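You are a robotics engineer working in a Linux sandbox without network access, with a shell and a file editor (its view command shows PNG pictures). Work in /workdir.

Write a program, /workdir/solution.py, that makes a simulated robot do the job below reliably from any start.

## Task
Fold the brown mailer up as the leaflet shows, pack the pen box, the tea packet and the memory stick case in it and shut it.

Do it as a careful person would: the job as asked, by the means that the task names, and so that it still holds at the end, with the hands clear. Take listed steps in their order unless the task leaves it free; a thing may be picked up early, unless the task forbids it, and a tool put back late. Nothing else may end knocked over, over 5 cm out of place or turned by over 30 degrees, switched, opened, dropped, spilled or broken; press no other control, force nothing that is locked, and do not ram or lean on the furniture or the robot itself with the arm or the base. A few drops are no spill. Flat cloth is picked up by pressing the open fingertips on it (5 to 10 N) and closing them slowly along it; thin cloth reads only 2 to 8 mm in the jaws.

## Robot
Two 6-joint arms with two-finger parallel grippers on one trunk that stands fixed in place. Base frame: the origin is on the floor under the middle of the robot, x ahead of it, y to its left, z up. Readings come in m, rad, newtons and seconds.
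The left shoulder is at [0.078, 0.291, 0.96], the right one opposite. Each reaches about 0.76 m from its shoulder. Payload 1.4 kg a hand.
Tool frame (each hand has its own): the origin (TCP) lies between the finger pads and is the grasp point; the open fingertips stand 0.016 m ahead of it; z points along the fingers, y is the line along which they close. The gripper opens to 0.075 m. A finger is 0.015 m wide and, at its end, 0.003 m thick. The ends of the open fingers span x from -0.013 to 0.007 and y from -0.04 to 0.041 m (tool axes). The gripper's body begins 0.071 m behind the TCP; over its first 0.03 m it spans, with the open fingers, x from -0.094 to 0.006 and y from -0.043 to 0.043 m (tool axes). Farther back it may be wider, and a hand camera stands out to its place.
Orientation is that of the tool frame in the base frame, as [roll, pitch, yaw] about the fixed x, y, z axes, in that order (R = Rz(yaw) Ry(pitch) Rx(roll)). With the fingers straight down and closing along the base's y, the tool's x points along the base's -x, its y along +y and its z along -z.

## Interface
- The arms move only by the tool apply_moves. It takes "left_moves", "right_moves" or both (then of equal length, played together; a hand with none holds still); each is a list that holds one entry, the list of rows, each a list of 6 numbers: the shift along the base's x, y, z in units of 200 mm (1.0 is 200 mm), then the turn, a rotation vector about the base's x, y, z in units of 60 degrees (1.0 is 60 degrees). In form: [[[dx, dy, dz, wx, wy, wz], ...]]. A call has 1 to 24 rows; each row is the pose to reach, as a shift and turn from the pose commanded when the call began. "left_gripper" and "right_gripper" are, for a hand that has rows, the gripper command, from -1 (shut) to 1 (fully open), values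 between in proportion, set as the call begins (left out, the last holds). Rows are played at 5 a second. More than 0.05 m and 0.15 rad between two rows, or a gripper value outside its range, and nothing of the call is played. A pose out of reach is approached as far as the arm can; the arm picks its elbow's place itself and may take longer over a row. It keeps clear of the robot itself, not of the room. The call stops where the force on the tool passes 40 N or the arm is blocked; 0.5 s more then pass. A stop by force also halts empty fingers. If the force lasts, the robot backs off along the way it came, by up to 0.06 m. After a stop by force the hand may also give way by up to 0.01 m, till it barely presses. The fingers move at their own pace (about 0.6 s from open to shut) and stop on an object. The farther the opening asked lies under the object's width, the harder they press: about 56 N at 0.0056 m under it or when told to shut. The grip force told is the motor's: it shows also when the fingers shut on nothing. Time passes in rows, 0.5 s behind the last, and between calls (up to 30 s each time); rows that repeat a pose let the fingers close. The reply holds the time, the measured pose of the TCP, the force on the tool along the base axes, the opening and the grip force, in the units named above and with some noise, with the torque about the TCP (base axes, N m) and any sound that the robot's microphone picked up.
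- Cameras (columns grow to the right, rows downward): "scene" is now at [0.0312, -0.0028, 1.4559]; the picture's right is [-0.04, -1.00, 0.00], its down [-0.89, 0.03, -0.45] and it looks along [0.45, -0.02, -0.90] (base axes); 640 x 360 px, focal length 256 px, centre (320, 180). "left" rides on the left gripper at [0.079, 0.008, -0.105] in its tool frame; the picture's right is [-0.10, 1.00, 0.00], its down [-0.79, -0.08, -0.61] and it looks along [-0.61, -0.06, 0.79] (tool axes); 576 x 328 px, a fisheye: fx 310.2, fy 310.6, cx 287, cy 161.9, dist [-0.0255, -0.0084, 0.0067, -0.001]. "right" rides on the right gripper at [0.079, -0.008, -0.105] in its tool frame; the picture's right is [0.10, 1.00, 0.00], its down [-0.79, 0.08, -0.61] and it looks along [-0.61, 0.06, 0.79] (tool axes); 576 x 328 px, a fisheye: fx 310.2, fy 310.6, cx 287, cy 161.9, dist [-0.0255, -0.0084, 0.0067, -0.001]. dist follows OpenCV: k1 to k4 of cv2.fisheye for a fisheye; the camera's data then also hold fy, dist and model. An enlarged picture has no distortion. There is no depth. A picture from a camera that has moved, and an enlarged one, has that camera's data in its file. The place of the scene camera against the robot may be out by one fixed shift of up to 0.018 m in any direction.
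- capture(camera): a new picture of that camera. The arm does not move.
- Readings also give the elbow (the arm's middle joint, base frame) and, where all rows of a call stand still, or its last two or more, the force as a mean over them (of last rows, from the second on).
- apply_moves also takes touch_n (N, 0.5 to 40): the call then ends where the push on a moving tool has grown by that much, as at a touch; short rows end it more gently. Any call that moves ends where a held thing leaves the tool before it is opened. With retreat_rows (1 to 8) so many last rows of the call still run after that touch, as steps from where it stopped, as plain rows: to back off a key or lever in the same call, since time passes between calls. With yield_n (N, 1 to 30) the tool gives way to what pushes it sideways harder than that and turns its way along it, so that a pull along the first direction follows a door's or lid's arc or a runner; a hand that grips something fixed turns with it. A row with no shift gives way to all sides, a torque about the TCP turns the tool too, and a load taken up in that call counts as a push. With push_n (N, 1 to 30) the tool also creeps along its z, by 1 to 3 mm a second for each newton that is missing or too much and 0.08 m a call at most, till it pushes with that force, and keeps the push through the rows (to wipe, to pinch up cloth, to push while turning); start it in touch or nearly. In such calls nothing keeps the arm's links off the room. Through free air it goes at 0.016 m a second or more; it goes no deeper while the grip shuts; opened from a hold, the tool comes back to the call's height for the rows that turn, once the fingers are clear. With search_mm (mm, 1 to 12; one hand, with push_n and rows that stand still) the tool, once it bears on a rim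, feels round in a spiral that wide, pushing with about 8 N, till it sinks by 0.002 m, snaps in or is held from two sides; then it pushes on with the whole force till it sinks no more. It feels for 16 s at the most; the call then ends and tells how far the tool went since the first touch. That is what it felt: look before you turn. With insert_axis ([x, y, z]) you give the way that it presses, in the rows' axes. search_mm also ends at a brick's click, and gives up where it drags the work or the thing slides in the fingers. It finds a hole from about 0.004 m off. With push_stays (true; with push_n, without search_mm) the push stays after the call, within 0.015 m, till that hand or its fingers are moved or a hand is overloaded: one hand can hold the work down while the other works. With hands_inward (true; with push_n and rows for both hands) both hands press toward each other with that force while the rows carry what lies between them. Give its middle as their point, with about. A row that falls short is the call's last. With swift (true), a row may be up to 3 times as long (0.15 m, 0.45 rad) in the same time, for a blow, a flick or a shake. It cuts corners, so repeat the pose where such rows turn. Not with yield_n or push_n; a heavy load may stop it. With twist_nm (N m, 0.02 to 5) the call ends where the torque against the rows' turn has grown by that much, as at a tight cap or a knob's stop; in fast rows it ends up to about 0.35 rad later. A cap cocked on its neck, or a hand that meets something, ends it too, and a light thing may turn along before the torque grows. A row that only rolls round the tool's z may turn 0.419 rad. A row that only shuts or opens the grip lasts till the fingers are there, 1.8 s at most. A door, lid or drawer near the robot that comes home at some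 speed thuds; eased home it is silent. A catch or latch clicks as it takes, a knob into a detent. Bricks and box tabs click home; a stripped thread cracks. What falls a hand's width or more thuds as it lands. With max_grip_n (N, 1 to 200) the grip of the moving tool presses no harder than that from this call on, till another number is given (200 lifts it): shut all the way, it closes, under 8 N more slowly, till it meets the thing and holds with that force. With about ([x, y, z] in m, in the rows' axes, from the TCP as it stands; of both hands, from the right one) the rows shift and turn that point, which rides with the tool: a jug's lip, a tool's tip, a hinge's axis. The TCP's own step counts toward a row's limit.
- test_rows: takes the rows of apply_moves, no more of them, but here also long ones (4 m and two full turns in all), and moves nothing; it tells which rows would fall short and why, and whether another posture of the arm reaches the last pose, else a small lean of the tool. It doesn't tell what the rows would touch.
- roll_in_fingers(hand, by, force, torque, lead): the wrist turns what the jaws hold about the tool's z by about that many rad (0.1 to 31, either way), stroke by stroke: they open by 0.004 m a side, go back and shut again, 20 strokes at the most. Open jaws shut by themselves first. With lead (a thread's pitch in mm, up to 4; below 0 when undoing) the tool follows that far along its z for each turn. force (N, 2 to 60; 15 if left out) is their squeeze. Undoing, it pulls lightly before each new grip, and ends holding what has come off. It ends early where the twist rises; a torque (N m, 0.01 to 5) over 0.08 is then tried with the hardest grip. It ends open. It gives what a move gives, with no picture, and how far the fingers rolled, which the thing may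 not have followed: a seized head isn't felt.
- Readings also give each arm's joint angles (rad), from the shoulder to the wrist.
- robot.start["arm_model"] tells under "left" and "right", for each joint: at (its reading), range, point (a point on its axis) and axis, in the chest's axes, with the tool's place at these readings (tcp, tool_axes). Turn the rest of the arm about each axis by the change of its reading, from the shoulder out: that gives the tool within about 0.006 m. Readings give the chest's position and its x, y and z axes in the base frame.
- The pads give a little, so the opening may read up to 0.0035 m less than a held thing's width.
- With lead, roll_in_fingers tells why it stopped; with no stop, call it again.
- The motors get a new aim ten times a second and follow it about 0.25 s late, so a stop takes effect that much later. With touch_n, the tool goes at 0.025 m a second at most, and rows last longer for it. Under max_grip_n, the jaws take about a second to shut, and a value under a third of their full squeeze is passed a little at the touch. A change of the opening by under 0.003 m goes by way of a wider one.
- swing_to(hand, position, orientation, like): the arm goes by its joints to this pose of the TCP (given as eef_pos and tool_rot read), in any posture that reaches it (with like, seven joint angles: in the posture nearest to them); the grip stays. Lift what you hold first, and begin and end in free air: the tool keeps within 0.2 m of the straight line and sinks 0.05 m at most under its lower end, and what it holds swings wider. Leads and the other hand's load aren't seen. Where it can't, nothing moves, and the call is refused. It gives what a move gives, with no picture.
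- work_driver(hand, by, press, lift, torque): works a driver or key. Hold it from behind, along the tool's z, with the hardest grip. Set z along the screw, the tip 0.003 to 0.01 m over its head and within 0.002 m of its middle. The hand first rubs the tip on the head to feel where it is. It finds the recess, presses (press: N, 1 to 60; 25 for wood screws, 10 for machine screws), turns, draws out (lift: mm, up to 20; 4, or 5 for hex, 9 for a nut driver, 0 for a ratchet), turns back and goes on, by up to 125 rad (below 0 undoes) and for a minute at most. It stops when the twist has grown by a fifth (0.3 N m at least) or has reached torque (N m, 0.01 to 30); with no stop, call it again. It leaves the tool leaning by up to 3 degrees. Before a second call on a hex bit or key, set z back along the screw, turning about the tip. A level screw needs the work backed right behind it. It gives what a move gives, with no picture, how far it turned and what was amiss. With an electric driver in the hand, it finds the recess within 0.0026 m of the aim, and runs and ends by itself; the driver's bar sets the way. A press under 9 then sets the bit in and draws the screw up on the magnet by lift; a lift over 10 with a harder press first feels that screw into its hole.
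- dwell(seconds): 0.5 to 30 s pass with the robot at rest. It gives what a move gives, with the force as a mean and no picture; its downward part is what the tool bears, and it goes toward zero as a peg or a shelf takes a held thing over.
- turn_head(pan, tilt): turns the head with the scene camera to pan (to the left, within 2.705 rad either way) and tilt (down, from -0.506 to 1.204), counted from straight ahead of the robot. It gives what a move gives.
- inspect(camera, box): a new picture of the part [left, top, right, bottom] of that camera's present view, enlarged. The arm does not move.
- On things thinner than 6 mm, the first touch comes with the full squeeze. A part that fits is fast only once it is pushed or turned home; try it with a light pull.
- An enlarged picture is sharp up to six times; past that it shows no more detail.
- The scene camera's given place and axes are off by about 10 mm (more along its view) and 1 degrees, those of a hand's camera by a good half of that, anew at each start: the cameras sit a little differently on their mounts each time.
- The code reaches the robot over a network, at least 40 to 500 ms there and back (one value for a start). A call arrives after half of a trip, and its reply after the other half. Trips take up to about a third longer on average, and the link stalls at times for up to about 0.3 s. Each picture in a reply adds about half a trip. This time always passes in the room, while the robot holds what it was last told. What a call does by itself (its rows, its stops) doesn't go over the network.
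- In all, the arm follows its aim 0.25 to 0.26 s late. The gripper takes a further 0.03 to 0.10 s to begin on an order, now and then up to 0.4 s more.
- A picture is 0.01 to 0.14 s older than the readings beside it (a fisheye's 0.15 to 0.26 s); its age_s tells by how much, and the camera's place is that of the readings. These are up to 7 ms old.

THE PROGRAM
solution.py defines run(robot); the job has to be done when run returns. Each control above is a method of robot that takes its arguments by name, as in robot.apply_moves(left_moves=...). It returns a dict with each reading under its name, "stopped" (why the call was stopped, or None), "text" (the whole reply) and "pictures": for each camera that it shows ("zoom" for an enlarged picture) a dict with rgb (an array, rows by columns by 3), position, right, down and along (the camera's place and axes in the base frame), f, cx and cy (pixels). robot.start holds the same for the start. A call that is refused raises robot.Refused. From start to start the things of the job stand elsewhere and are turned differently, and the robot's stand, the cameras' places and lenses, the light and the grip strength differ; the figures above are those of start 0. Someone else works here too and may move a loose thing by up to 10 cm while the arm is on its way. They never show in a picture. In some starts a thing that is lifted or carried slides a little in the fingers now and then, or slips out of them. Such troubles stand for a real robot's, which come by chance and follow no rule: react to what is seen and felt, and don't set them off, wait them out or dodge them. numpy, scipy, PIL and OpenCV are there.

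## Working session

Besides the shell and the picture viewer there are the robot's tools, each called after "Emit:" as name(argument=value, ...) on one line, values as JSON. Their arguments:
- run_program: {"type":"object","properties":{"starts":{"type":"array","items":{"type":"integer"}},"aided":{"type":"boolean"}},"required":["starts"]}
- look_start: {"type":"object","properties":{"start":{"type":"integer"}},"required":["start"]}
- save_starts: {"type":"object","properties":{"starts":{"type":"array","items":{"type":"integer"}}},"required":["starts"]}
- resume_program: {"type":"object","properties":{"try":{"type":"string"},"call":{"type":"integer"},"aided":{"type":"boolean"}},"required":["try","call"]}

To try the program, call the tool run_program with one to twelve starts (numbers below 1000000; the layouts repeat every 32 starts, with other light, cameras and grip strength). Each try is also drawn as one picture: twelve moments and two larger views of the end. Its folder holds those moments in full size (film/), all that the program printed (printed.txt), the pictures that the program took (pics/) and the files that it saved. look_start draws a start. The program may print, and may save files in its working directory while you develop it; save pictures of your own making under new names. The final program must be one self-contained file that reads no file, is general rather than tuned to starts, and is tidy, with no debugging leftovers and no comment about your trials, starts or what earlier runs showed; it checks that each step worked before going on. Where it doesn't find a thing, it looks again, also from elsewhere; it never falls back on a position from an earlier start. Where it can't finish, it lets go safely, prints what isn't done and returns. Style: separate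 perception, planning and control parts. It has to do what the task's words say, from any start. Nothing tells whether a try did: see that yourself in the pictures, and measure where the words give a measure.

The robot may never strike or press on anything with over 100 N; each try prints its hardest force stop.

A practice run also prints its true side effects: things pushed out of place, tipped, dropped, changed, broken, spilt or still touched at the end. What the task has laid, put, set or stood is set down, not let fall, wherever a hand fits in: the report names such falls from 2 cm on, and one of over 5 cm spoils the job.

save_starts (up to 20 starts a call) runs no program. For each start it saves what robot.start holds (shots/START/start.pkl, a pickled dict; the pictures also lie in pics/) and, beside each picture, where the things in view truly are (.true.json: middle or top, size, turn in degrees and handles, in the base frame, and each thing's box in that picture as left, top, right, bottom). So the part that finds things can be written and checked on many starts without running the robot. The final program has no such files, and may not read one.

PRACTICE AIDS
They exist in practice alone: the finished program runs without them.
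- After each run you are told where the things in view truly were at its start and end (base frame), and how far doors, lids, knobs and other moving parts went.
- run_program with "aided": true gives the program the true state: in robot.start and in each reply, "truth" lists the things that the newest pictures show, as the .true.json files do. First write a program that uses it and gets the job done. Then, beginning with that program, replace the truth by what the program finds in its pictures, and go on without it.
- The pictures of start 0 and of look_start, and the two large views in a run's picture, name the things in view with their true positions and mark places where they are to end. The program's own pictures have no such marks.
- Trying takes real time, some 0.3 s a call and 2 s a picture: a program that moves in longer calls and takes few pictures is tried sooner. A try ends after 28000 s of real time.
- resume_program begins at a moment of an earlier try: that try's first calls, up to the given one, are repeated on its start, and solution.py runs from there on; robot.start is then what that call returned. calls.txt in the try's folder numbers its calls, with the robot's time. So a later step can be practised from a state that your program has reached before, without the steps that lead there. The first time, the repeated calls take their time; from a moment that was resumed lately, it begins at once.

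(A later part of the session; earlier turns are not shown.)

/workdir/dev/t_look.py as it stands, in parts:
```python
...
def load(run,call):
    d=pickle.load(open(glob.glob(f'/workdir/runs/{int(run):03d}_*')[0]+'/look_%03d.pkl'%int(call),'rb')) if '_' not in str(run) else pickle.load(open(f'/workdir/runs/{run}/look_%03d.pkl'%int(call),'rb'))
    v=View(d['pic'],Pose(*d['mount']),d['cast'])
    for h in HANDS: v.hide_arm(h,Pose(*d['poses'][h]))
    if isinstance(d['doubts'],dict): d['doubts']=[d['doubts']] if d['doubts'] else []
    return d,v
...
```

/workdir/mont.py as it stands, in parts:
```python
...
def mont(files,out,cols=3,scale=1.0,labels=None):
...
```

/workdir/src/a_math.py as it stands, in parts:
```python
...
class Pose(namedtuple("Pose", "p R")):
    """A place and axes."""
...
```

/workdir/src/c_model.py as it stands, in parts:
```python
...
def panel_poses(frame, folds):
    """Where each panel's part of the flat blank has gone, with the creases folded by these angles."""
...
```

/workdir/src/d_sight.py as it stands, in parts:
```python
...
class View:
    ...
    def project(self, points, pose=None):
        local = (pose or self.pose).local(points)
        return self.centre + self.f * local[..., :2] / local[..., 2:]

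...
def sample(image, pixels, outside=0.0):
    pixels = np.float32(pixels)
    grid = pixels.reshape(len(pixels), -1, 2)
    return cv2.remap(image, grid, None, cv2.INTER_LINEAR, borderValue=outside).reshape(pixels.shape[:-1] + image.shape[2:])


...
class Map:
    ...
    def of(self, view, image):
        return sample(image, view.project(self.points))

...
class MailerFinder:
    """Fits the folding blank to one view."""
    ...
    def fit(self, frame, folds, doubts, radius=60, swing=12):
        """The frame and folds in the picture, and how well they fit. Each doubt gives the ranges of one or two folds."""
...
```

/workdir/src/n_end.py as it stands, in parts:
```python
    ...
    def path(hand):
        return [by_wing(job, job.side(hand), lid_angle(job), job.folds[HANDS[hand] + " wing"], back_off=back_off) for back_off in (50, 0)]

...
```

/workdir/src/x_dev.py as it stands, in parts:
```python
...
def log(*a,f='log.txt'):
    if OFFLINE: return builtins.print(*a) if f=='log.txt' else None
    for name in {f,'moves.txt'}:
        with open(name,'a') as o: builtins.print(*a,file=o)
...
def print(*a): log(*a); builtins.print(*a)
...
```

```bash
cd /workdir && cat src/n_end.py src/o_things.py
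```

```text
# ---------------------------------------------------------------- control: shutting the lid

def lid_at(angle, wall=83):
    return Pose(vec(0, 54, 1.5) + rx(wall) @ vec(0, 70.8, 0), rx(angle))


def wing_at(lid, angle):
    return lid @ Pose(vec(84.6, 0, 0), rz(-angle))


def tuck_at(lid, angle):
    return lid @ Pose(vec(0, 0, 103.4), rx(angle))


def both(job, aim, stations, jaws=None, **options):
    paths = {hand: [aim(job.side(hand), *station) for station in stations] for hand in HANDS}
    job.arms.move(paths, jaws=None if jaws is None else {hand: jaws for hand in HANDS}, **options)


def by_wing(job, side, lid, angle, press=0, slid=0, pull=0, back_off=0):
    """The command for a hand that has a wing between its jaws, with the tray slid back and pressed on the table."""
    axes = held(out=54, twist=90)
    frame = lid_at(lid).shifted(vec(0, slid, 0))
    wing = wing_at(frame, angle)
    pose = side.aim(wing.of(vec(47, 0, 57) - back_off * axes[:, 2]), wing.R @ axes)
    hinge = job.frame.of((frame.p + vec(80, 0, 0)) * side.mirror)
    return pushing(side.hand, pose, job.frame.R @ vec(0, -pull, -press), pose.local(hinge))


def lid_angle(job):
    """How far the lid leans forward from upright."""
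    return job.folds["lid"] + job.folds["back wall"] - 90


def take_wings(job, *hands):
    def path(hand):
        return [by_wing(job, job.side(hand), lid_angle(job), job.folds[HANDS[hand] + " wing"], back_off=back_off) for back_off in (50, 0)]

    job.arms.move({hand: path(hand) for hand in hands}, jaws=dict.fromkeys(hands, 45), step=25)
    if not shut_on_card(job.arms, *hands):
        raise Hitch("the jaws missed a wing")


def crease_tuck(job, peak=96):
    """Pinches the tuck flap and tips it forward while the other hand holds the lid by a wing."""
    holder, side = job.side(LEFT), job.side(RIGHT)
    take_wings(job, LEFT)
    holder.move(by_wing(job, holder, -5, 0, 3, pull=1))
    axes = held(out=44, twist=90)

    def lid(angle):
        return np.interp(angle, [50, peak], [-5, -13])

    def aim(angle, back_off=0):
        tuck = tuck_at(lid_at(lid(angle)), angle)
        return side.aim(tuck.of(vec(0, 0, 44) - back_off * axes[:, 2]), tuck.R @ axes)

    def bend(angles, **options):
        job.arms.move({LEFT: [by_wing(job, holder, lid(a), 0, 3, pull=1) for a in angles],
                       RIGHT: [aim(a) for a in angles]}, **options)

    start = max(job.folds["tuck"], 12)
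    side.move([aim(start, 50), aim(start)], jaws=65, step=25)
    if not shut_on_card(job.arms, RIGHT):
        raise Hitch("the jaws missed the tuck flap")
    bend(span(start, peak, 8), wait=1)
    bend(span(peak, peak / 2, 8))
    side.jaws(36)
    side.move(aim(peak / 2, 55), step=20)
    let_go(job, LEFT, 40, 50)
    rest(job, *HANDS)


def wings_in(job, peak=68, lifted=7, lowered=27):
    """Creases the lid, turns both wings square and lets the lid down till the side walls hold them.
    The tray is slid back meanwhile, for the sake of the wrists."""
    start, turned = lid_angle(job), np.mean([job.folds[name + " wing"] for name in HANDS.values()])
    back = (job.frame.p - job.stand.p)[0]
    closer = (job.arms.offset[LEFT] - job.arms.offset[RIGHT])[1]
    square = min(90 + math.degrees((2 * 84.6 - closer - WRIST_GAP) / 380), 95)

    def aim(side, lid, angle, press, slid=60, sway=0, back_off=0):
        return by_wing(job, side, lid, angle + sway * side.hand, press, slid - back, back_off=back_off)

    take_wings(job, *HANDS)
    both(job, aim, [(start, a, 2, back) for a in span(turned + 1, 0, 8)]
         + [(t, 0, 2, np.interp(t, [5, peak], [back, 80])) for t in span(start, peak, 7)], wait=1)
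    both(job, aim, [(t, 0, 3, np.interp(t, [lifted, peak], [60, 80])) for t in span(peak, lifted, 7)]
         + [(lifted, a, 2.5) for a in span(0, square, 8)], wait=1)
    both(job, aim, [(t, square, 2.5, 60, sway) for t, sway in ((13, 0), (19, 0), (22, 4), (24, -4), (26, 2), (lowered, 0))], step=10, swing=4)
    both(job, aim, [(lowered, 90, 0)], jaws=12, wait=2)
    both(job, aim, [(lowered, 90, 0, 60, 0, 28)], step=15)
    job.frame = job.frame.shifted(job.frame.R @ vec(0, 60 - back, 0))
    job.arms.move({hand: job.side(hand).aim(vec(165, -40, 150), held(out=20, back=30, twist=30)) for hand in HANDS}, step=20)
    rest(job, *HANDS)


def lift_lid(job, hand):
    """Stands the lid up again by the wing that is still outside."""
    side, angle = job.side(hand), job.folds[HANDS[hand] + " wing"]
    take_wings(job, hand)
    side.move([by_wing(job, side, t, angle, 4) for t in span(lid_angle(job), 0, 6)], wait=2)
    let_go(job, hand, 30, 40)
    rest(job, hand)


def tuck_in(job):
    """Swings the tuck flap behind the front wall with one finger and takes the lid down with the other,
    while the second hand backs the box up."""
    stop, guide = job.side(LEFT), job.side(RIGHT)
    opening = 58
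    lid, tuck = lid_angle(job), job.folds["tuck"]

    def steer(lid, angle, reach, tilt, force, press=0, lift=0):
        flap = tuck_at(lid_at(lid), angle)
        point = flap.of(vec(0, np.interp(angle, [50, 100], [5, 2.5]) + lift, reach))
        return guide.aim(point, rx(tilt) @ held(out=28, twist=90), flap.R @ vec(0, -force, -force * np.interp(angle, [75, 108], [0.45, 0])) - press * UP,
                         vec(0, opening / 2 + 1, 16))

    def back_up(force=0, aside=0, behind=0, lift=0):
        return stop.aim(vec(aside - 10, 70 + behind, 56 + lift), held(out=50, back=-4, twist=90), vec(0, -force, 0))

    def follow(*stations):
        job.arms.move({LEFT: [back_up(max(station[4] - 1, 0)) for station in stations],
                       RIGHT: [steer(*station) for station in stations]}, step=7)

    stop.move([back_up(0, 170, 0, 70), back_up(0, 100, 20, 50), back_up(0, 0, 15), back_up()], jaws=0, step=25)
    over = steer(lid, tuck, 54, 16, 0, 0, 30)
    guide.move([over.shifted(job.frame.R @ vec(130, 0, 0)), over, steer(lid, tuck, 54, 16, 0, 0, 8)], jaws=opening, step=25)
    follow((lid + 1, tuck, 54, 16, 0.2), (37, 58, 53, 22, 0.6))
    follow((42, 68, 51, 29, 1.4), (43, 78, 49, 31, 2.2))
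    follow((43, 88, 47, 30, 3), (44, 98, 44, 26, 3.6))
    follow((47, 108, 42, 17, 3.8))
    follow((55, 108, 42, 16, 3, 2), (62, 108, 42, 22, 2.5, 3), (69, 108, 42, 29, 2, 3.5))
    rear, axes = guide.place(vec(0, -opening / 2, 16)), guide.axes()
    for tilt, opening in ((-13, opening), (-22, 75)):
        job.arms.move({LEFT: back_up(), RIGHT: guide.aim(rear, rx(tilt) @ axes, vec(0, 0, -3), vec(0, -opening / 2, 16))},
                      jaws={RIGHT: opening}, step=8, swing=5)
    guide.move(guide.aim(guide.place() + vec(25, -10, 70), guide.axes()), step=15)
    stop.move([back_up(0, 0, 15), back_up(0, 100, 20, 60)], step=20)
    rest(job, *HANDS, height=150)


def press_lid(job, level=88):
    """Presses the lid down till the fingertip is felt to be level with the walls."""
    side = job.side(RIGHT)
    axes = held(out=4, back=10, twist=90)

    def on_lid(lid, lift=0):
        return lid_at(lid).of(vec(15, 1.5 + lift, 84))

    side.move([side.aim(on_lid(60, 45), axes), side.aim(on_lid(60, 10), axes)], jaws=0, step=20)
    side.move([side.aim(on_lid(t), axes, -2 * UP) for t in span(60, level - 4, 6)], step=6, wait=2)
    for _ in range(10):
        left = side.place()[2] - on_lid(level)[2]
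        if left < 1 or side.force()[2] < -16:
            break
        side.move(job.arms.command[RIGHT].shifted(-min(left + 0.5, 8) * UP), step=4, wait=2)
    side.move([side.aim(on_lid(level, 5), axes), side.aim(on_lid(level, 60), axes)], step=10)
    rest(job, RIGHT)


# ---------------------------------------------------------------- control: moving the blank and the things

def reaching(hand, point):
    """Tool axes, in the base frame, with which a hand reaches a point on the table most easily."""
    away = point[:2] - vec(60, -300 * hand)
    lean = np.interp(np.linalg.norm(away), [380, 630], [0, 42])
    return rz(math.degrees(math.atan2(away[1], away[0]))) @ ry(-lean) @ DOWN


def slide(job, goal, press=7):
    """Drags the flat blank to the goal under two fingertips."""
    spots = {LEFT: vec(-150, 0, 3), RIGHT: vec(195, 0, 3)}

    def aim(hand, frame, lift=0, force=None):
        point = frame.of(spots[hand]) + lift * UP
        R = reaching(hand, point)
        pose = Pose(point - R @ TIP, R)
        return pose if force is None else pushing(hand, pose, force)

    start = job.frame
    job.arms.move({hand: [aim(hand, start, 100), aim(hand, start, 15)] for hand in HANDS}, jaws={LEFT: 0, RIGHT: 0})
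    job.arms.move({hand: aim(hand, start, 0, -press * UP) for hand in HANDS}, step=8)
    paths = {}
    for hand in HANDS:
        way = goal.of(spots[hand]) - start.of(spots[hand])
        force = press * (0.5 * way / max(np.linalg.norm(way), 4) - UP)
        paths[hand] = [aim(hand, start.toward(goal, part), 0, force) for part in np.linspace(0, 1, 5)]
    job.arms.move(paths, step=15)
    job.arms.move({hand: [aim(hand, goal, 0, -press * UP), aim(hand, goal, 60)] for hand in HANDS}, step=15)
    job.frame = goal
    rest(job, *HANDS)


def match_fingertips(job, aims):
    """Touches the blank lightly and, from where the fingertips are seen, brings camera and hands to agree."""
    arms = job.arms
    arms.move({hand: [aim.shifted(100 * UP), aim.shifted(20 * UP)] for hand, aim in aims.items()}, jaws=dict.fromkeys(aims, 0))
    arms.move({hand: pushing(hand, aim.shifted(-3 * UP), -3 * UP) for hand, aim in aims.items()}, step=6, wait=2)
    view = job.eyes.view([aim.of(TIP) for aim in aims.values()], 36)
    tools = {hand: arms.pose(hand) for hand in aims}
    tips = {hand: find_fingertip(view, tool) for hand, tool in tools.items()}
    arms.move({hand: aim.shifted(30 * UP) for hand, aim in aims.items()}, step=12)
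    rest(job, *aims)
    before = job.frame
    look(job)
    if any(tip is None for tip in tips.values()) or np.linalg.norm(job.frame.p - before.p) > 15:
        raise Hitch("the fingertips were not seen on the blank")
    errors = {hand: (tips[hand] - tool.of(CORNER)) * (1, 1, 0) for hand, tool in tools.items()}
    common = np.mean(list(errors.values()), 0)
    job.eyes.shift(-common)
    job.frame = job.frame.shifted(-common)
    for hand, error in errors.items():
        arms.correct(hand, np.clip(error - common, -6, 6))


def find_things(job):
    """Looks for the things that are not yet packed, if need be with the right arm elsewhere."""
    names = [name for name in THINGS if name not in job.packed]
    job.things = {}
    if not names:
        return
    for aside in (None, vec(-60, -70, 60), vec(150, -170, 90), vec(0, 330, 120)):
        if aside is not None:
            job.arms.move({RIGHT: parked(RIGHT).shifted(aside)})
        missing = [name for name in names if name not in job.things]
        job.things.update(job.eyes.things(missing, (job.table.front, job.table.right), (730, 130)))
        if len(job.things) == len(names):
            return
    raise Failed("not found: " + ", ".join(name for name in names if name not in job.things))


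def others_than(job, name):
    return {other: pose for other, pose in job.things.items() if other != name}


def straddle(job, hold, name):
    """Lowers the open fingers round a thing. Where one lands on top of it, they lift and shift to that side."""
    arms, across = job.arms, unit(hold.R[:, 1] * (1, 1, 0))
    way = None
    for shift in (0, 8, -8, 16, -16):
        trial = hold.shifted(shift * (way or 0) * across)
        arms.move({RIGHT: [trial.shifted(22 * UP), trial, pushing(RIGHT, trial, -1 * UP)]}, step=9, wait=1)
        if arms.pose(RIGHT).p[2] - hold.p[2] < 7:
            return trial
        way = way or np.sign(arms.force(RIGHT) @ across)
        arms.move({RIGHT: trial.shifted(22 * UP)}, step=12)
    raise Hitch(f"a finger keeps coming down on top of the {name}")


def take(job, name, goal, lift):
    """Takes a thing up from the table, after a last look at it from close above. Returns the grip."""
    arms, thing = job.arms, THINGS[name]
    for _ in range(3):
        pose = job.things[name]
        grip = choose_grip(name, pose, others_than(job, name), goal, lift)
        if not grip:
            raise Hitch(f"the {name} is out of reach")
        arms.move({RIGHT: [grip.hold.shifted(90 * UP), grip.hold.shifted(HOVER * UP)]}, jaws={RIGHT: grip.opening})
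        seen = job.eyes.things([name], pose.p[:2] - 120, pose.p[:2] + 120).get(name)
        if not seen or (np.linalg.norm(seen.p - pose.p) < 10 and abs(wrap(seen.yaw - pose.yaw, 180)) < 10):
            break
        job.things[name] = seen
    grip = grip._replace(hold=straddle(job, grip.hold, name))
    arms.move({RIGHT: grip.hold}, jaws={RIGHT: 0}, wait=2, max_grip_n=35)
    if abs(arms.opening(RIGHT) - thing.width) > 7:
        raise Hitch(f"the jaws missed the {name}")
    arms.carrying = True
    arms.move({RIGHT: grip.hold.shifted(HOVER * UP)}, step=15)
    return grip


def set_down(job, name, grip):
    arms = job.arms
    arms.move({RIGHT: [grip.put.shifted(12 * UP), pushing(RIGHT, grip.put, -2.5 * UP)]}, step=10, wait=1)
    if abs(arms.opening(RIGHT) - THINGS[name].width) > 7:
        raise Hitch(f"the {name} slipped out")
    arms.carrying = False
    arms.move({RIGHT: arms.pose(RIGHT)}, jaws={RIGHT: arms.opening(RIGHT) + 6}, wait=2, max_grip_n=200)


def put_aside(job, name, room):
    """Moves a thing out of the work room."""
    pose, others = job.things[name], others_than(job, name)
    spots = (spot for spot in free_spots(job.table, room, name, pose, others)[:200:8] if choose_grip(name, pose, others, spot, HOVER))
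    spot = next(spots, None)
    if not spot:
        raise Failed(f"there is no room to put the {name} aside")
    grip = take(job, name, spot, HOVER)
    job.arms.move({RIGHT: grip.put.shifted(HOVER * UP)}, step=25)
    set_down(job, name, grip)
    job.arms.move({RIGHT: grip.put.shifted(30 * UP)}, step=12)
    rest(job, RIGHT)


def put_in(job, name):
    """Lays a thing in the middle of the tray, on those that are already there."""
    floor = CARD + sum(THINGS[packed].height for packed in job.packed)
    lift = 105 - floor
    grip = take(job, name, job.frame.shifted(floor * UP), lift)
    way_in = [grip.put.shifted(job.frame.R @ vec(x, y, height))
              for x, y, height in ((235, -15, HOVER - floor), (215, -15, lift), (0, -15, lift))]
    job.arms.move({RIGHT: way_in[:3]}, step=28)
    if THINGS[name].length > 120:
        off = job.eyes.off_middle(name, job.frame.shifted(job.frame.R @ vec(0, -15, floor + lift)))
        grip = grip._replace(put=grip.put.shifted(job.frame.R @ vec(-off, 0, 0)))
    job.arms.move({RIGHT: grip.put.shifted((lift - 15) * UP)}, step=15)
    set_down(job, name, grip)
    job.packed.append(name)
    job.arms.move({RIGHT: [grip.put.shifted(25 * UP), grip.put.shifted((lift - 15) * UP)]}, step=14)
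    job.arms.move({RIGHT: way_in[2:0:-1]})
    rest(job, RIGHT)
```

```bash
cd /workdir && cat src/p_job.py src/x_dev.py; cat lg.sh; cat dev/ed.py; cat dev/t_look.py; ls dev; ls runs | tail -20
```

```text
# ---------------------------------------------------------------- the job, stage by stage

def persist(job, goal, done, act, check=look, tries=3):
    """Acts and checks until a goal is met."""
    trouble = "it did not hold"
    for job.attempt in range(tries):
        if done():
            return
        try:
            act()
        except Hitch as hitch:
            trouble = hitch
            withdraw(job)
        check(job)
    if not done():
        raise Failed(f"{goal}: {trouble}")


def insist(job, goal, act, check=look, tries=3):
    """Acts until that goes through without a hitch."""
    done = []
    persist(job, goal, lambda: done, lambda: done.append(act()), check, tries)


def bend(job, name, least, act, expected, tries=3):
    """Acts until a crease is seen to keep at least this angle."""
    persist(job, f"folding the {name}", lambda: job.folds[name] >= least, act,
            lambda job: look(job, {name: expected}, {name: (min(job.folds[name], 0) - 10, expected + 34)}), tries)


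def off_stand(job, distance, angle):
    return np.linalg.norm(job.frame.p - job.stand.p) > distance or abs(wrap(job.frame.yaw - job.stand.yaw)) > angle


def survey(job):
    """Finds the blank, the table and the things, and matches the camera to the right hand."""
    rest(job, *HANDS, height=200)
    for pan, tilt in ((0.08, 1.1), (0.35, 1.0), (-0.25, 1.0), (0.08, 0.85)):
        view = job.eyes.turn(pan, tilt)
        job.frame = job.eyes.learn(MailerFinder(view).locate(on_table(420, 100, -90), FLAT, 330, 180))
        if job.frame:
            break
    else:
        raise Failed("the flat mailer was not found")

    insist(job, "matching the camera to the hand",
           lambda: match_fingertips(job, {RIGHT: touch_spots(job.frame)[job.attempt]}), lambda job: None)
    view = job.eyes.marked(job.eyes.whole)
    job.table = find_table(view, view.colours(job.eyes.card_light))
    if not job.table:
        raise Failed("the table's edges were not found")
    job.stand = choose_stand(job.table)
    find_things(job)


def make_room(job):
    room = work_room(job.table, job.frame, job.stand)

    def in_the_way():
        return [name for name, pose in job.things.items() if lies_on(job.table.area, room, name, pose)]

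    persist(job, "clearing the table", lambda: not in_the_way(),
            lambda: put_aside(job, in_the_way()[job.attempt // 3 % len(in_the_way())], room), find_things, tries=8)


def place_blank(job):
    look(job)
    persist(job, "placing the blank", lambda: not off_stand(job, 20, 6), lambda: slide(job, job.stand), tries=4)
    job.frame = job.eyes.learn(job.frame) or job.frame
    insist(job, "matching the camera to the hands",
           lambda: match_fingertips(job, {hand: job.side(hand).aim(vec(48, 15, CARD), held(out=28)) for hand in HANDS}),
           lambda job: None)
    persist(job, "placing the blank", lambda: not off_stand(job, 9, 3), lambda: slide(job, job.stand), tries=4)


def fold_back_ears(job):
    for hand in (RIGHT, LEFT):
        bend(job, HANDS[hand] + " back ear", 75, lambda: fold_back_ear(job, hand), 90, tries=6)


def fold_front_wall(job):
    bend(job, "front wall", 14, lambda: crease_front_wall(job), 22)
    job.folds.update({name + " front ear": -39 for name in HANDS.values()})
    bend(job, "front wall", 82, lambda: raise_front_wall(job), 90)


def fold_front_ears(job):
    for hand in (RIGHT, LEFT):
        bend(job, HANDS[hand] + " front ear", 78, lambda: fold_front_ear(job, hand), 92)


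def crease_side(job, hand):
    def act():
        pinch_front_wall(job, -hand)
        crease_strip(job, hand)
        if hand == RIGHT:
            let_go(job, LEFT)
            rest(job, LEFT)

    bend(job, HANDS[hand] + " outer wall", 30, act, 46)


def roll_side(job, hand):
    """Rolls a side wall in while the other hand holds the mailer, and checks that it is locked."""
    name = HANDS[hand]
    before = job.arms.clicks
    for _ in range(3):
        if roll(job, hand):
            break
        if hand == RIGHT:
            trim_back_wall(job, 84)
        else:
            look(job)
    let_go(job, -hand)
    rest(job, -hand)
    look(job, {f"{name} outer wall": 90, f"{name} wall top": 90, f"{name} inner wall": 90},
         {f"{name} outer wall": (40, 92), "back wall": (76, 92)})
    if job.arms.clicks == before or job.folds[name + " outer wall"] < 80:
        raise Failed(f"the {name} wall's tabs did not click home")
    job.folds.update({f"{name} {part}": 90 for part in ("outer wall", "front ear", "back ear")})


def crease_right_side(job):
    crease_side(job, RIGHT)


def fold_right_side(job):
    insist(job, "raising the back wall", lambda: hold_back_wall_up(job), lambda job: look(job, {}, {"back wall": (0, 50)}))
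    roll_side(job, RIGHT)


def fold_left_side(job):
    crease_side(job, LEFT)
    roll_side(job, LEFT)


def pack(job):
    def check(job):
        look(job)
        find_things(job)
        job.packed += [name for name, pose in job.things.items() if (np.abs(job.frame.local(pose.p)[:2]) < (80, 60)).all()]

    find_things(job)
    for name in THINGS:
        persist(job, f"packing the {name}", lambda: name in job.packed, lambda: put_in(job, name), check, tries=5)


def straighten(job):
    def act():
        pinch_front_wall(job, LEFT)
        let_go(job, LEFT)
        rest(job, LEFT)

    persist(job, "setting the tray straight", lambda: not off_stand(job, 20, 5), act)


def bend_tuck(job):
    straighten(job)
    persist(job, "bending the tuck flap", lambda: job.folds["tuck"] >= 38, lambda: crease_tuck(job),
            lambda job: look(job, {"tuck": 47}, {"lid": (-8, 8), "tuck": (0, 64)}))


def bend_wings(job):
    def outside():
        return [hand for hand, name in HANDS.items() if job.folds[name + " wing"] < 68]

    def act():
        if len(outside()) == 1:
            lift_lid(job, *outside())
        else:
            wings_in(job)

    def check(job):
        look(job, {"lid": 34, "left wing": 85, "right wing": 85}, {"lid": (0, 60), "tuck": (28, 64)},
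             {"left wing": (0, 92)}, {"right wing": (0, 92)})

    straighten(job)
    persist(job, "turning the wings in", lambda: not outside(), act, check, tries=6)


def shut(job):
    def check(job):
        look(job, {"tuck": 88}, {"lid": (60, 96)}, {"lid": (24, 84), "tuck": (32, 76)})

    tuck_in(job)
    check(job)
    job.folds["lid"] = min(job.folds["lid"], 80)
    persist(job, "shutting the lid", lambda: lid_angle(job) > 82, lambda: press_lid(job), check)


STAGES = [survey, make_room, place_blank, fold_back_ears, fold_front_wall, fold_front_ears, crease_right_side,
          fold_right_side, fold_left_side, pack, bend_tuck, bend_wings, shut]


def run(robot):
    job = Job(robot)
    for done, stage in enumerate(STAGES):
        try:
            stage(job)
        except (Failed, robot.Refused) as failure:
            print(f"Stopped: {failure}. Not done:", ", ".join(rest.__name__.replace("_", " ") for rest in STAGES[done:]))
            withdraw(job)
            return

# ================================================================ development harness
import sys, pickle, base64, builtins, traceback
np.set_printoptions(precision=1, suppress=True, linewidth=170)
array=np.array
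def log(*a,f='log.txt'):
    if OFFLINE: return builtins.print(*a) if f=='log.txt' else None
    for name in {f,'moves.txt'}:
        with open(name,'a') as o: builtins.print(*a,file=o)
class Spy:
    def __init__(s,robot,n):
        s.r=robot; s.n=n; s.start=robot.start; s.Refused=robot.Refused; s.truth={}; s.fresh=set(); s.note(robot.start)
    def note(s,r):
        new={t['name'].replace('brown mailer ','').replace('lid wing','wing').replace('tuck flap','tuck'):t for t in r.get('truth') or []}
        s.truth.update(new); s.fresh=set(new)
    def __getattr__(s,name):
        def call(**k):
            r=getattr(s.r,name)(**k); s.n+=1; s.note(r)
            extra=[l for l in r['text'].split('\n') if 'out of reach' in l or l.startswith(('stopped','heard'))]
            if extra: log('  !!',s.n,where(),' | '.join(extra).replace(', approached as far as the arm can','')[:170])
            return r
        return call
def where():
    f=sys._getframe(1)
    while f and f.f_code.co_name in('move','call','jaws','where','_move','both','follow','bend','shut_on_card','pinch','look','_look','<lambda>'): f=f.f_back
    return f'{f.f_code.co_name}:{f.f_lineno-f.f_code.co_firstlineno}'
def short(k): return {'front wall':'FW','back wall':'BW'}.get(k) or (k[0].upper()+''.join(w[0] for w in k.split()[1:]) if ' ' in k else k)
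SEEN={}
def true_frame(spy,name='brown mailer'):
    m=spy.truth.get(name)
    return m and on_table(m['centre'][0]*1000,m['centre'][1]*1000,m['yaw'])
def changes(spy):
    new={k:t['now'] for k,t in spy.truth.items() if 'now' in t and abs(t['now']-SEEN.get(k,0))>0.9}; SEEN.update(new)
    m=spy.truth.get('brown mailer')
    return ' '.join(f'{short(k)}={a:.0f}' for k,a in new.items())+(f" @{m['centre'][0]*1000:.0f},{m['centre'][1]*1000:.0f},{m['yaw']:.0f}"+(f" T{m['tilt']}" if m['tilt'] else '') if m else '')
real_move=Arms.move
def _move(self,paths,*a,**k):
    try: real_move(self,paths,*a,**k)
    finally:
        if WATCH and where().split(':')[0] in WATCH: self.robot.capture(camera='scene')
        if JOB.frame: log(self.robot.n,where(),*[f"{HANDS[h][0]}{JOB.side(h).place().round().astype(int)} F{JOB.side(h).force()} w{self.opening(h):.1f}" for h in set(paths)|set(k.get('jaws') or ())],changes(self.robot),f='moves.txt')
Arms.move=_move
real_fit=MailerFinder.fit
def _fit(self,frame,folds,doubts,*a):
    out=real_fit(self,frame,folds,doubts,*a); spy=JOB.arms.robot; T=true_frame(spy)
    groups=doubts; doubts=[k for d in doubts for k in d]
    tf={k:spy.truth[k]['now'] for k in FLAT if k in spy.fresh and 'now' in spy.truth[k]}
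    odd=out[2]<0.85 or any(abs(out[1][k]-tf.get(k,out[1][k]))>6 for k in doubts)
    log(spy.n,'look q%.2f'%out[2],*['%s %.0f/%s'%(short(k),out[1][k],'%.0f'%tf[k] if k in tf else '?') for k in doubts],'e%.0f,%.0f,%.1f'%(*(out[0].p-T.p)[:2],out[0].yaw-T.yaw) if T else '',changes(spy),f='log.txt' if odd or doubts else 'moves.txt')
    pickle.dump(dict(pic=PIC[0],mount=tuple(JOB.eyes.mount),cast=JOB.eyes.cast,poses={h:tuple(JOB.arms.pose(h)) for h in HANDS},frame=tuple(frame),folds=folds,doubts=groups,more=a,true=tf),open('look_%03d.pkl'%spy.n,'wb'))
    return out
MailerFinder.fit=_fit
PIC=[None]; real_marked=Eyes.marked
def _marked(self,p): PIC[0]=p; return real_marked(self,p)
Eyes.marked=_marked
real_things=Eyes.things
def _things(self,names,low,high):
    out=real_things(self,names,low,high); spy=self.robot; bad=False; txt=[]
    for k in names:
        T=true_frame(spy,k)
        if k not in out: txt.append(k[0]+' none'); bad=True
        elif T: e=(out[k].p-T.p)[:2]; y=wrap(out[k].yaw-T.yaw,180); txt.append('%s@%.0f,%.0f e%.0f,%.0f,%.0f'%(k[0],*T.p[:2],*e,y)); bad|=np.linalg.norm(e)>14 or abs(y)>7
    log(spy.n,'things',*txt,f='log.txt' if bad else 'moves.txt')
    pickle.dump(dict(pic=PIC[0],mount=tuple(self.mount),cast=self.cast,light=self.card_light,poses={h:tuple(JOB.arms.pose(h)) for h in HANDS},args=(names,low,high)),open('things_%03d.pkl'%spy.n,'wb'))
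    return out
Eyes.things=_things
real_off=Eyes.off_middle
def _off(self,name,pose):
    o=real_off(self,name,pose); spy=self.robot; log(spy.n,'offmid %.0f/%s'%(o,'%.0f'%true_frame(spy).local(true_frame(spy,name).p)[0] if name in spy.fresh else '?')); return o
Eyes.off_middle=_off
real_match=match_fingertips
def match_fingertips(job,aims):
    real_match(job,aims); T=true_frame(job.arms.robot)
    log('matched',(job.frame.p-T.p)[:2] if T else '',job.arms.offset[RIGHT][:2])
def _hitch(self,*a): Exception.__init__(self,*a); log('  HITCH',JOB.arms.robot.n,str(a[0])[:110])
Hitch.__init__=_hitch
def print(*a): log(*a); builtins.print(*a)
def logged(stage):
    def go(job):
        log(f'== {stage.__name__} {job.arms.robot.n}',f='moves.txt'); stage(job)
        if OFFLINE: return
        spy=job.arms.robot; keep=lambda o,*no: {k:v for k,v in o.__dict__.items() if k not in no}
        flat=lambda d: eval(repr(d),dict(globals(),Pose=lambda p,R:('Pose',p,R)))
        with np.printoptions(precision=12,threshold=100000):
            st=dict(n=spy.n,truth=spy.truth,job=repr(keep(job,'arms','eyes','table')),eyes=repr(keep(job.eyes,'arms','robot','whole')),arms=repr(keep(job.arms,'robot','reading')),
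                whole={**job.eyes.whole,'rgb':None},table=(job.table.front,job.table.right,np.packbits(job.table.clutter)),reading={k:v for k,v in job.arms.reading.items() if k not in('pictures','text','truth')})
        pickle.dump(st,open('state_%03d.pkl'%spy.n,'wb')); log(f'== {stage.__name__} done {spy.n} t{job.arms.reading["clock"]:.0f}',changes(spy))
    go.__name__=stage.__name__
    return go
real_run=run; real_Job=Job
def run(robot):
    global JOB,Job,STAGES
    state=pickle.loads(base64.b64decode(STATE)) if STATE else None
    spy=Spy(robot,state['n'] if state else 0); JOB=job=real_Job(spy); Job=lambda robot: job
    if state:
        spy.truth={**state['truth'],**spy.truth}; changes(spy)
        job.__dict__.update(eval(state['job'])); job.eyes.__dict__.update(eval(state['eyes'])); job.arms.__dict__.update(eval(state['arms'])); job.arms.reading=state['reading']
        job.eyes.whole={**state['whole'],'rgb':np.zeros((360,640,3),np.uint8)}
        area=Map((120,-620),(760,420)); job.table=Table(*state['table'][:2],area,np.unpackbits(state['table'][2])[:area.shape[0]*area.shape[1]].reshape(area.shape))
    names=[s.__name__ for s in STAGES]; todo=[]
    for t in TODO:
        if '..' in t: a,b=t.split('..'); todo+=STAGES[names.index(a) if a else 0:names.index(b)+1 if b else None]
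        else: todo.append(eval('lambda job: '+t) if '(' in t else eval(t))
    STAGES=[logged(s) for s in todo]
    try: real_run(spy)
    except Exception: log(*[l[:150] for l in traceback.format_exc().split('\n')[5:] if l.startswith(('  File','<run','R','T','V','K','N','I','A','F','H','c','U','Z'))][-5:])
    if spy.truth: log('END',' '.join(f"{short(k)}={t['now']:.0f}" for k,t in spy.truth.items() if 'now' in t),*[f"{k[0]}{true_frame(spy).local(vec(*spy.truth[k]['centre'])*1000).round().astype(int)}" for k in THINGS if k in spy.truth])
# terse logs: lg.sh [NNN ...]
R=$(ls -d /workdir/runs/* | tail -1); [ -z "$1" ] && set -- $(basename $R | cut -c1-3)
for n in "$@"; do for R in /workdir/runs/${n}_*; do echo "#### $(basename $R)"; python3 /workdir/dev/terse.py $R/log.txt; done; done
def sub(p,a,b,n=1):
    p='/workdir/src/'+p+'.py'; s=open(p).read(); assert a in s,(p,a); open(p,'w').write(s.replace(a,b) if n==0 else s.replace(a,b,n))
def between(p,a,b,new):
    p='/workdir/src/'+p+'.py'; s=open(p).read(); i=s.index(a); j=s.index(b,i) if b else len(s); open(p,'w').write(s[:i]+new+s[j:])
"""t_look.py RUN:CALL ... : redo a look offline, draw the fit"""
import sys,glob,pickle,time; sys.path.insert(0,'/workdir'); import build
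exec(build.source()); from mont import mont; from PIL import Image
def load(run,call):
    d=pickle.load(open(glob.glob(f'/workdir/runs/{int(run):03d}_*')[0]+'/look_%03d.pkl'%int(call),'rb')) if '_' not in str(run) else pickle.load(open(f'/workdir/runs/{run}/look_%03d.pkl'%int(call),'rb'))
    v=View(d['pic'],Pose(*d['mount']),d['cast'])
    for h in HANDS: v.hide_arm(h,Pose(*d['poses'][h]))
    if isinstance(d['doubts'],dict): d['doubts']=[d['doubts']] if d['doubts'] else []
    return d,v
def draw(d,v,F,folds,im=None,col=(0,255,255)):
    im=d['pic']['rgb'].copy() if im is None else im; px,_,seen=Sketch(v,F,folds).edges()
    for p in px[seen]: cv2.circle(im,np.int32(p*16).tolist(),8,col,-1,shift=4)
    return im
if __name__=='__main__':
    ims=[]
    for a in sys.argv[1:]:
        d,v=load(*a.split(':')); F,f,q=MailerFinder(v).fit(Pose(*d['frame']),d['folds'],d['doubts'],*d['more'])
        print(a,'q%.2f'%q,{k:(round(f[k]),d['true'].get(k)) for g in d['doubts'] for k in g}); ims+=[Image.fromarray(d['pic']['rgb']),Image.fromarray(draw(d,v,F,f))]
    mont(ims,'/workdir/v/a.png',2,0.85,['']*len(ims))
e1.py
e10.py
e11.py
e12.py
e13.py
e14.py
e15.py
e2.py
e3.py
e4.py
e5.py
e6.py
e7.py
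e8.py
e9.py
ed.py
fitclear.py
fitclear2.py
fitk.py
geom.py
kin0.py
lay.py
lib0.py
reach_items.py
rec.py
rect.py
shotlib.py
src_old
t1.py
t_all.py
t_first.py
t_ik.py
t_level.py
t_look.py
t_scan.py
t_things.py
t_tip.py
terse.py
tuckgap.py
057_start22
058_start22
059_start22
060_start22
061_start22
062_start22
063_start22
064_start22
065_start22
066_start22
067_start5
068_start5
069_start5
070_start5
071_start5
072_start5
073_start0
073_start2
073_start3
073_start6
```

```bash
cd /workdir && python3 dev/t_look.py 073_start3:315 073_start3:327 && cat mont.py && sh lg.sh 073 | head -80
```

```text
073_start3:315 q1.00 {'lid': (62, None), 'tuck': (91, 96.2)}
073_start3:327 q0.99 {'lid': (61, None), 'tuck': (87, None)}
import sys
from PIL import Image, ImageDraw
def mont(files,out,cols=3,scale=1.0,labels=None):
    ims=[Image.open(f).convert('RGB') if isinstance(f,str) else f for f in files]
    w=max(int(i.width*scale) for i in ims);h=max(int(i.height*scale) for i in ims)
    rows=(len(ims)+cols-1)//cols
    M=Image.new('RGB',(w*cols,h*rows))
    for k,i in enumerate(ims):
        i=i.resize((int(i.width*scale),int(i.height*scale)),Image.LANCZOS)
        d=ImageDraw.Draw(i)
        d.text((3,3),labels[k] if labels else (files[k][-30:] if isinstance(files[k],str) else str(k)),fill=(255,255,0))
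        M.paste(i,((k%cols)*w,(k//cols)*h))
    M.save(out)
if __name__=='__main__':
    mont(sys.argv[4:],sys.argv[1],int(sys.argv[2]),float(sys.argv[3]))
#### 073_start0
  HITCH 10 the fingertips were not seen on the blank
  HITCH 20 the fingertips were not seen on the blank
  HITCH 30 the fingertips were not seen on the blank
Stopped: matching the camera to the hand: the fingertips were not seen on the blank. Not done: survey, make room, place blank, fold back ears, fold fr
END Rfe=-0 Row=0 FW=0 Rwt=-0 Rbe=0 Riw=0 BW=-0 Lfe=0 Low=0 Rw=-0 lid=0 Lwt=-0 Liw=-0 Lbe=0 Lw=0 p[405 49 8] t[317 151 8] m[361 312 8]
#### 073_start2
M[ 8. -1.3] [0. 0.] [sur:11]
  HITCH 25 a finger came down on top of the tea packet
  HITCH 33 a finger came down on top of the tea packet
  HITCH 41 a finger came down on top of the tea packet
  HITCH 49 a finger came down on top of the tea packet
  HITCH 57 a finger came down on top of the tea packet
  HITCH 65 a finger came down on top of the tea packet
  HITCH 73 a finger came down on top of the tea packet
Stopped: clearing the table: a finger came down on top of the tea packet. Not done: make room, place blank, fold back ears, fold front wall, fold fron
END Row=-0 Rwt=0 Rfe=-0 Riw=-0 Rbe=0 FW=-0 BW=0 Rw=0 lid=-0 Lfe=-0 Low=-0 Lwt=-0 Liw=-0 Lbe=0 p[503 266 8] t[354 205 8] m[285 363 8]
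#### 073_start3
M[-2.3 1.6] [0. 0.] [sur:11] p? [mroo:33] M[-2.7 0.9] [ 0.4 -3.6] [pbla:59] Rbe102 Lbe87/88 [fbear:89] FW25/25 FW88/88 [ffwal:115] Rfe100/96 Lfe96/96 [ffear:143] Row50/46 [crsid:159] BW86/87 click*2 Row89 BW82 [frsid:203] Low47 click*2 Low89/90 BW82 [flsid:236] p? t? [pac:277] lid2 tuck49 [btuc:291] lid37 tuck51/49 Lw88/87 Rw95/87 [bwin:301] lid62 tuck91/96 lid62 tuck90 lid61 tuck87 lid61 tuck87
Stopped: shutting the lid: it did not hold. Not done: shut
END FW=89 BW=82 Rw=89 lid=100 Lw=89 tuck=79 p[ 5 -5 11] t[-16 -4 27] m[-9 45 23]
#### 073_start6
M[ 1.8 -5.4] [0. 0.] [sur:11] [mroo:22] M[-5.1 2.7] [ 3.1 -5.8] [pbla:48] Rbe102 Lbe89/90 [fbear:78] FW24/24 FW87/86 [ffwal:104] Rfe99/96 Lfe95/95 [ffear:132] Row51/46 [crsid:148]
  !! 151 hold_back_wall_up:6 left hand out of reach: row 16 (row 16: joint 4 at its end (1 is at the shoulder); short by 0.01 m and 0.017 rad)
  HITCH 152 the jaws missed the card
Stopped: the jaws missed the card. Not done: fold right side, fold left side, pack, bend tuck, bend wings, shut
  !! 155 withdraw:6 left hand out of reach: row 2 (row 2: joint 4 at its end (1 is at the shoulder); short by 0.01 m and 0.0 rad)
  !! 156 rest:6 left hand out of reach: row 1 (row 1: joint 4 at its end (1 is at the shoulder); short by 0.018 m and 0.0 rad)
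END FW=87 Rfe=96 Lfe=95 Row=45 Low=0 Rwt=9 Lwt=0 BW=-0 Riw=1 Liw=-0 Rbe=96 Lbe=84 Lw=0 Rw=0 lid=0 p[333 -62 8] t[270 102 8] m[227 253 8]
```

View /workdir/v/a.png

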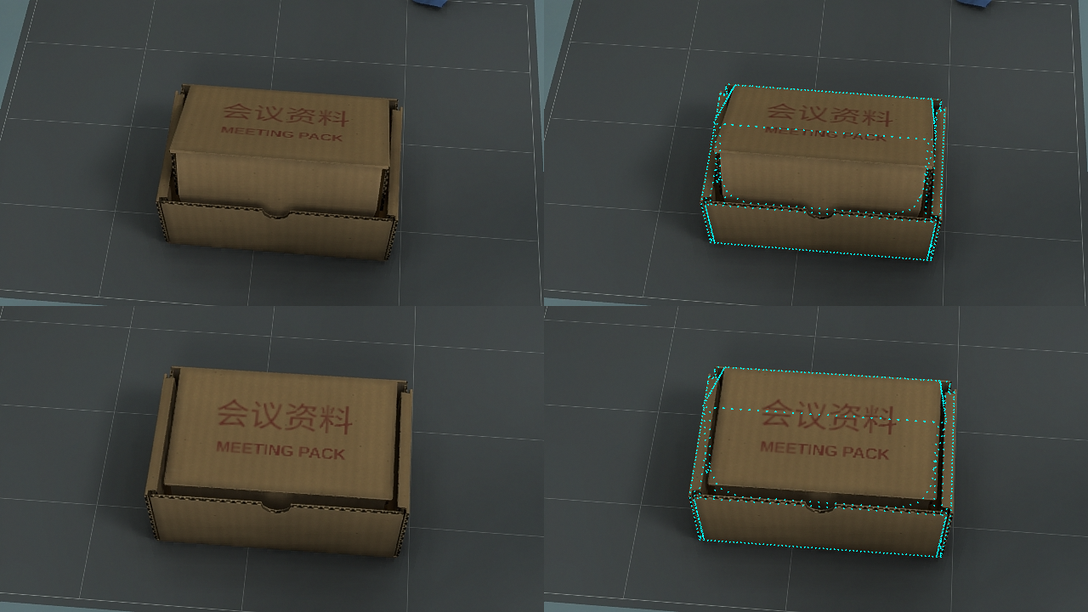

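```bash
cd /workdir && cat dev/t_all.py; cat > dev/t_print.py <<'E'
import sys; sys.path.insert(0,'/workdir/dev'); 
from t_look import *
ims=[]
for a in ['073_start3:315','073_start3:327']:
    d,v=load(*a.split(':'))
    R=np.log(v.rgb[...,0]+10); G=np.log(v.rgb[...,1]+10)
    for L in (v.light,R,R+0.5*(R-G)):
        s=np.hypot(*(cv2.Sobel(L, cv2.CV_32F, *o) / 8 for o in ((1, 0), (0, 1))))
        ims.append(Image.fromarray(np.uint8(np.clip(s/0.07,0,1)*255)[40:320,130:520]))
mont(ims,'/workdir/v/a.png',3,1,['']*6)
E
python3 dev/t_print.py
```

```text
"""re-fit all saved looks with doubts of the given runs; print the ones that are off"""
import sys; A=sys.argv[1:]; __name__='m'; exec(open('/workdir/dev/t_look.py').read())
for r in A:
  for f in sorted(glob.glob(f'/workdir/runs/{r}*/look_*.pkl')):
    d,v=load(f.split('/')[-2],f[-7:-4])
    if not d['doubts']: continue
    F,fo,q=MailerFinder(v).fit(Pose(*d['frame']),d['folds'],d['doubts'],*d['more'])
    print(f.split('/')[-2][:3],f[-7:-4],'q%.2f'%q,*['%s %d/%s'%(k,round(fo[k]),d['true'].get(k,'?')) for k in dict.fromkeys(k for g in d['doubts'] for k in g)],end=' | ')Traceback (most recent call last):
  File "/workdir/dev/t_print.py", line 10, in <module>
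    mont(ims,'/workdir/v/a.png',3,1,['']*6)
    ~~~~^^^^^^^^^^^^^^^^^^^^^^^^^^^^^^^^^^^
  File "/workdir/mont.py", line 11, in mont
    d.text((3,3),labels[k] if labels else (files[k][-30:] if isinstance(files[k],str) else str(k)),fill=(255,255,0))
    ~~~~~~^^^^^^^^^^^^^^^^^^^^^^^^^^^^^^^^^^^^^^^^^^^^^^^^^^^^^^^^^^^^^^^^^^^^^^^^^^^^^^^^^^^^^^^^^^^^^^^^^^^^^^^^^^
    ink = getink(fill)
    ink, fill_ink = self._getink(fill)
                    ~~~~~~~~~~~~^^^^^^
    result_ink = self.draw.draw_ink(ink)
TypeError: color must be int or single-element tuple
```

View /workdir/v/a.png

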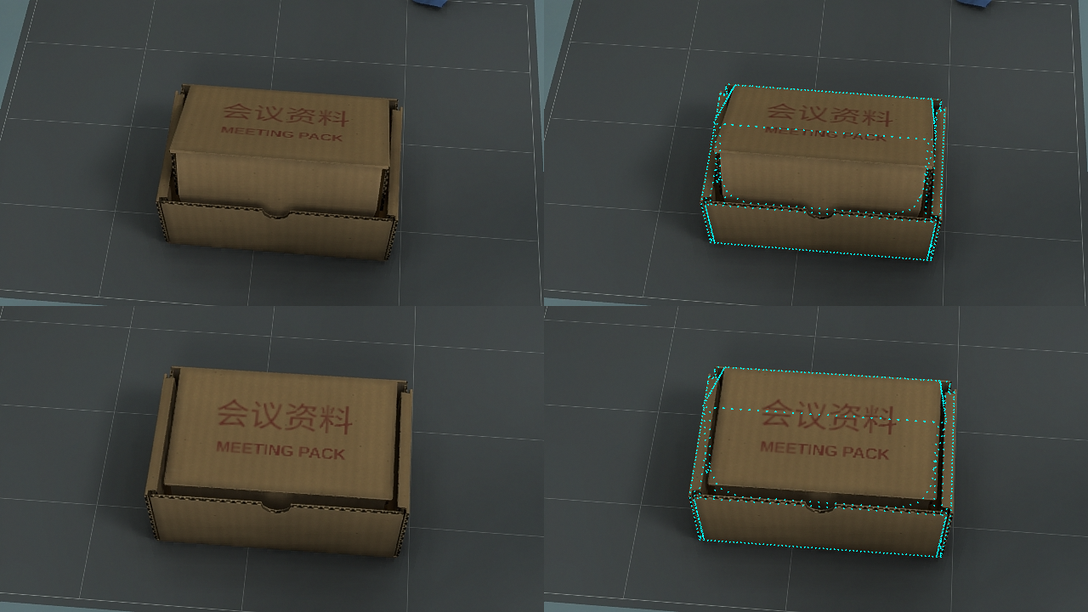

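```bash
cd /workdir && ls runs/07[012]_start5/look_* | tr '\n' ' '; cat > dev/t_print.py <<'E'
import sys; sys.path.insert(0,'/workdir/dev'); 
from t_look import *
for a in sys.argv[1:]:
    d,v=load(*a.split(':')); F,f,q=MailerFinder(v).fit(Pose(*d['frame']),{**d['folds'],'lid':90,'tuck':88},[],*d['more'])
    R=np.log(v.rgb[...,0]+10); xs=np.linspace(-72,72,49)
    def step(line,w=2):
        p=v.project(line); return np.median(sample(R,p-(0,w))-sample(R,p+(0,w)))
    print(a,q,d['true'].get('lid'),d['true'].get('tuck'))
    print(' '.join('%d:%d'%(t,100*step(panel_poses(F,{**f,'lid':t})['lid'].of([(x,228.3,0) for x in xs]))) for t in range(50,112,2)))
    print('   FW',' '.join('%d'%(100*step(panel_poses(F,f)['front wall'].of([(x,-124.6+k,0) for x in xs]))) for k in range(-14,15,2)))
E
python3 dev/t_print.py 073_start3:315 073_start3:327 $(ls runs/07[012]_start5/look_* | sed 's/runs.//; s/.look_/:/; s/.pkl//' | tail -5)
```

```text
runs/070_start5/look_319.pkl runs/070_start5/look_338.pkl runs/070_start5/look_345.pkl runs/070_start5/look_352.pkl runs/070_start5/look_359.pkl runs/072_start5/look_335.pkl runs/072_start5/look_360.pkl 073_start3:315 1.0 None 96.2
50:0 52:0 54:0 56:0 58:0 60:0 62:0 64:0 66:0 68:0 70:0 72:2 74:-4 76:-2 78:-4 80:0 82:1 84:1 86:1 88:1 90:1 92:2 94:3 96:4 98:6 100:5 102:7 104:18 106:33 108:39 110:28
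   FW 39 32 0 -34 -15 -11 -29 -36 -16 1 2 2 2 2 2
073_start3:327 0.9868421052631579 None None
50:0 52:0 54:0 56:0 58:0 60:0 62:0 64:0 66:0 68:0 70:0 72:0 74:2 76:0 78:0 80:0 82:0 84:0 86:0 88:0 90:0 92:0 94:0 96:4 98:6 100:10 102:75 104:38 106:5 108:9 110:9
   FW 9 10 -17 -74 -49 0 -14 -28 -19 2 2 1 1 2 2
070_start5:345 0.6622222222222223 None 45.7
50:0 52:0 54:0 56:42 58:26 60:5 62:-15 64:1 66:3 68:2 70:5 72:4 74:2 76:1 78:0 80:0 82:6 84:2 86:2 88:0 90:10 92:2 94:3 96:3 98:3 100:6 102:3 104:2 106:1 108:1 110:2
   FW 2 2 2 2 5 -10 -73 -76 -53 -12 -30 -52 -44 -2 5
070_start5:352 0.6577777777777778 None 45.7
50:0 52:0 54:0 56:31 58:25 60:3 62:-15 64:2 66:4 68:2 70:7 72:5 74:1 76:2 78:0 80:-2 82:8 84:2 86:2 88:-1 90:9 92:2 94:3 96:4 98:4 100:4 102:3 104:2 106:3 108:2 110:2
   FW 2 2 2 1 3 -10 -72 -78 -53 -14 -26 -49 -50 -4 5
070_start5:359 0.6577777777777778 None 45.7
50:0 52:0 54:0 56:33 58:29 60:3 62:-14 64:2 66:3 68:2 70:7 72:5 74:1 76:1 78:0 80:-2 82:7 84:2 86:2 88:-1 90:8 92:2 94:3 96:3 98:4 100:4 102:3 104:2 106:1 108:2 110:2
   FW 2 1 2 2 4 -11 -72 -75 -54 -15 -27 -50 -50 -3 5
072_start5:335 0.6577777777777778 None 42.6
50:0 52:0 54:12 56:29 58:10 60:11 62:4 64:3 66:15 68:-13 70:-4 72:0 74:0 76:7 78:2 80:2 82:-2 84:8 86:14 88:7 90:2 92:0 94:6 96:3 98:3 100:3 102:2 104:2 106:3 108:-2 110:-56
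   FW 2 2 3 3 5 -16 -67 -61 -69 -55 -42 -50 -21 3 4
072_start5:360 0.9779735682819384 None 94.2
50:0 52:0 54:0 56:0 58:0 60:2 62:0 64:0 66:0 68:0 70:0 72:3 74:-13 76:-11 78:-5 80:0 82:1 84:2 86:2 88:2 90:5 92:4 94:6 96:6 98:8 100:13 102:29 104:48 106:46 108:31 110:0
   FW 20 33 48 50 37 21 -26 -25 -18 -37 -48 -48 -11 4 4
```

```bash
cd /workdir && cat dev/shotlib.py; ls shots | tr '\n' ' '; python3 - <<'E'
import json,glob
for s in range(32):
    f=glob.glob(f'/workdir/shots/{s}/pics/*scene*.true.json')
    if not f: continue
    t=json.load(open(f[0])); t=t if isinstance(t,list) else t.get('things',t)
    m=[x for x in t if x['name']=='brown mailer'][0]
    print(s,'%.0f,%.0f,%.0f'%(m['centre'][0]*1000,m['centre'][1]*1000,m['yaw']),end=' | ')
E
```

```text
import sys,pickle,time,glob,json; sys.path.insert(0,'/workdir'); import build
exec(build.source()); np.set_printoptions(precision=2,suppress=True,linewidth=160)
def shot(n):
    st=pickle.load(open(f'shots/{n}/start.pkl','rb')); pic=st['pictures']['scene']
    class R: start=st
    A=Arms(R)
    def view(*a):
        v=View(pic,*a)
        for h in HANDS: v.hide_arm(h,A.pose(h))
        return v
    t=json.load(open(f'shots/{n}/pics/000_scene.true.json')); t=t if isinstance(t,list) else t['things']
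    T={a['name']:on_table(*vec(*a['centre'][:2])*1000,a['yaw']) for a in t if a['name'] in THINGS or a['name']=='brown mailer'}
    v=view(); m=MailerFinder(v); fr=m.locate(T['brown mailer'],FLAT,45,6); fr,fo,cam,q=m.refine(fr,FLAT,[],True)
    cast=np.median(v.tint[(Sketch(v,fr,FLAT).mask*v.clear)>0],0)-CARD_TINT
    mount=v.pose.inverse()@T['brown mailer']@fr.inverse()@cam
    v=view(mount,cast); v.card_light=np.median(v.light[(Sketch(v,T['brown mailer'],FLAT).mask*v.clear)>0])
    return v,T
0 1 10 11 12 13 14 15 16 17 18 19 2 20 21 22 23 24 25 26 27 28 29 3 30 31 4 5 6 7 8 9 0 365,202,-113 | 1 323,83,-93 | 2 391,268,-117 | 3 458,178,-99 | 4 412,323,-95 | 5 380,131,-70 | 6 462,165,-74 | 7 362,280,-67 | 8 448,187,-122 | 9 386,118,-95 | 10 404,165,-57 | 11 360,206,-107 | 12 378,87,-56 | 13 454,190,-101 | 14 357,192,-106 | 15 383,211,-114 | 16 324,142,-108 | 17 393,70,-55 | 18 387,229,-67 | 19 366,151,-89 | 20 417,151,-110 | 21 467,327,-76 | 22 396,133,-107 | 23 488,180,-68 | 24 470,242,-101 | 25 382,212,-92 | 26 363,143,-106 | 27 460,249,-118 | 28 404,186,-72 | 29 448,111,-100 | 30 469,92,-84 | 31 388,276,-99 | 
```

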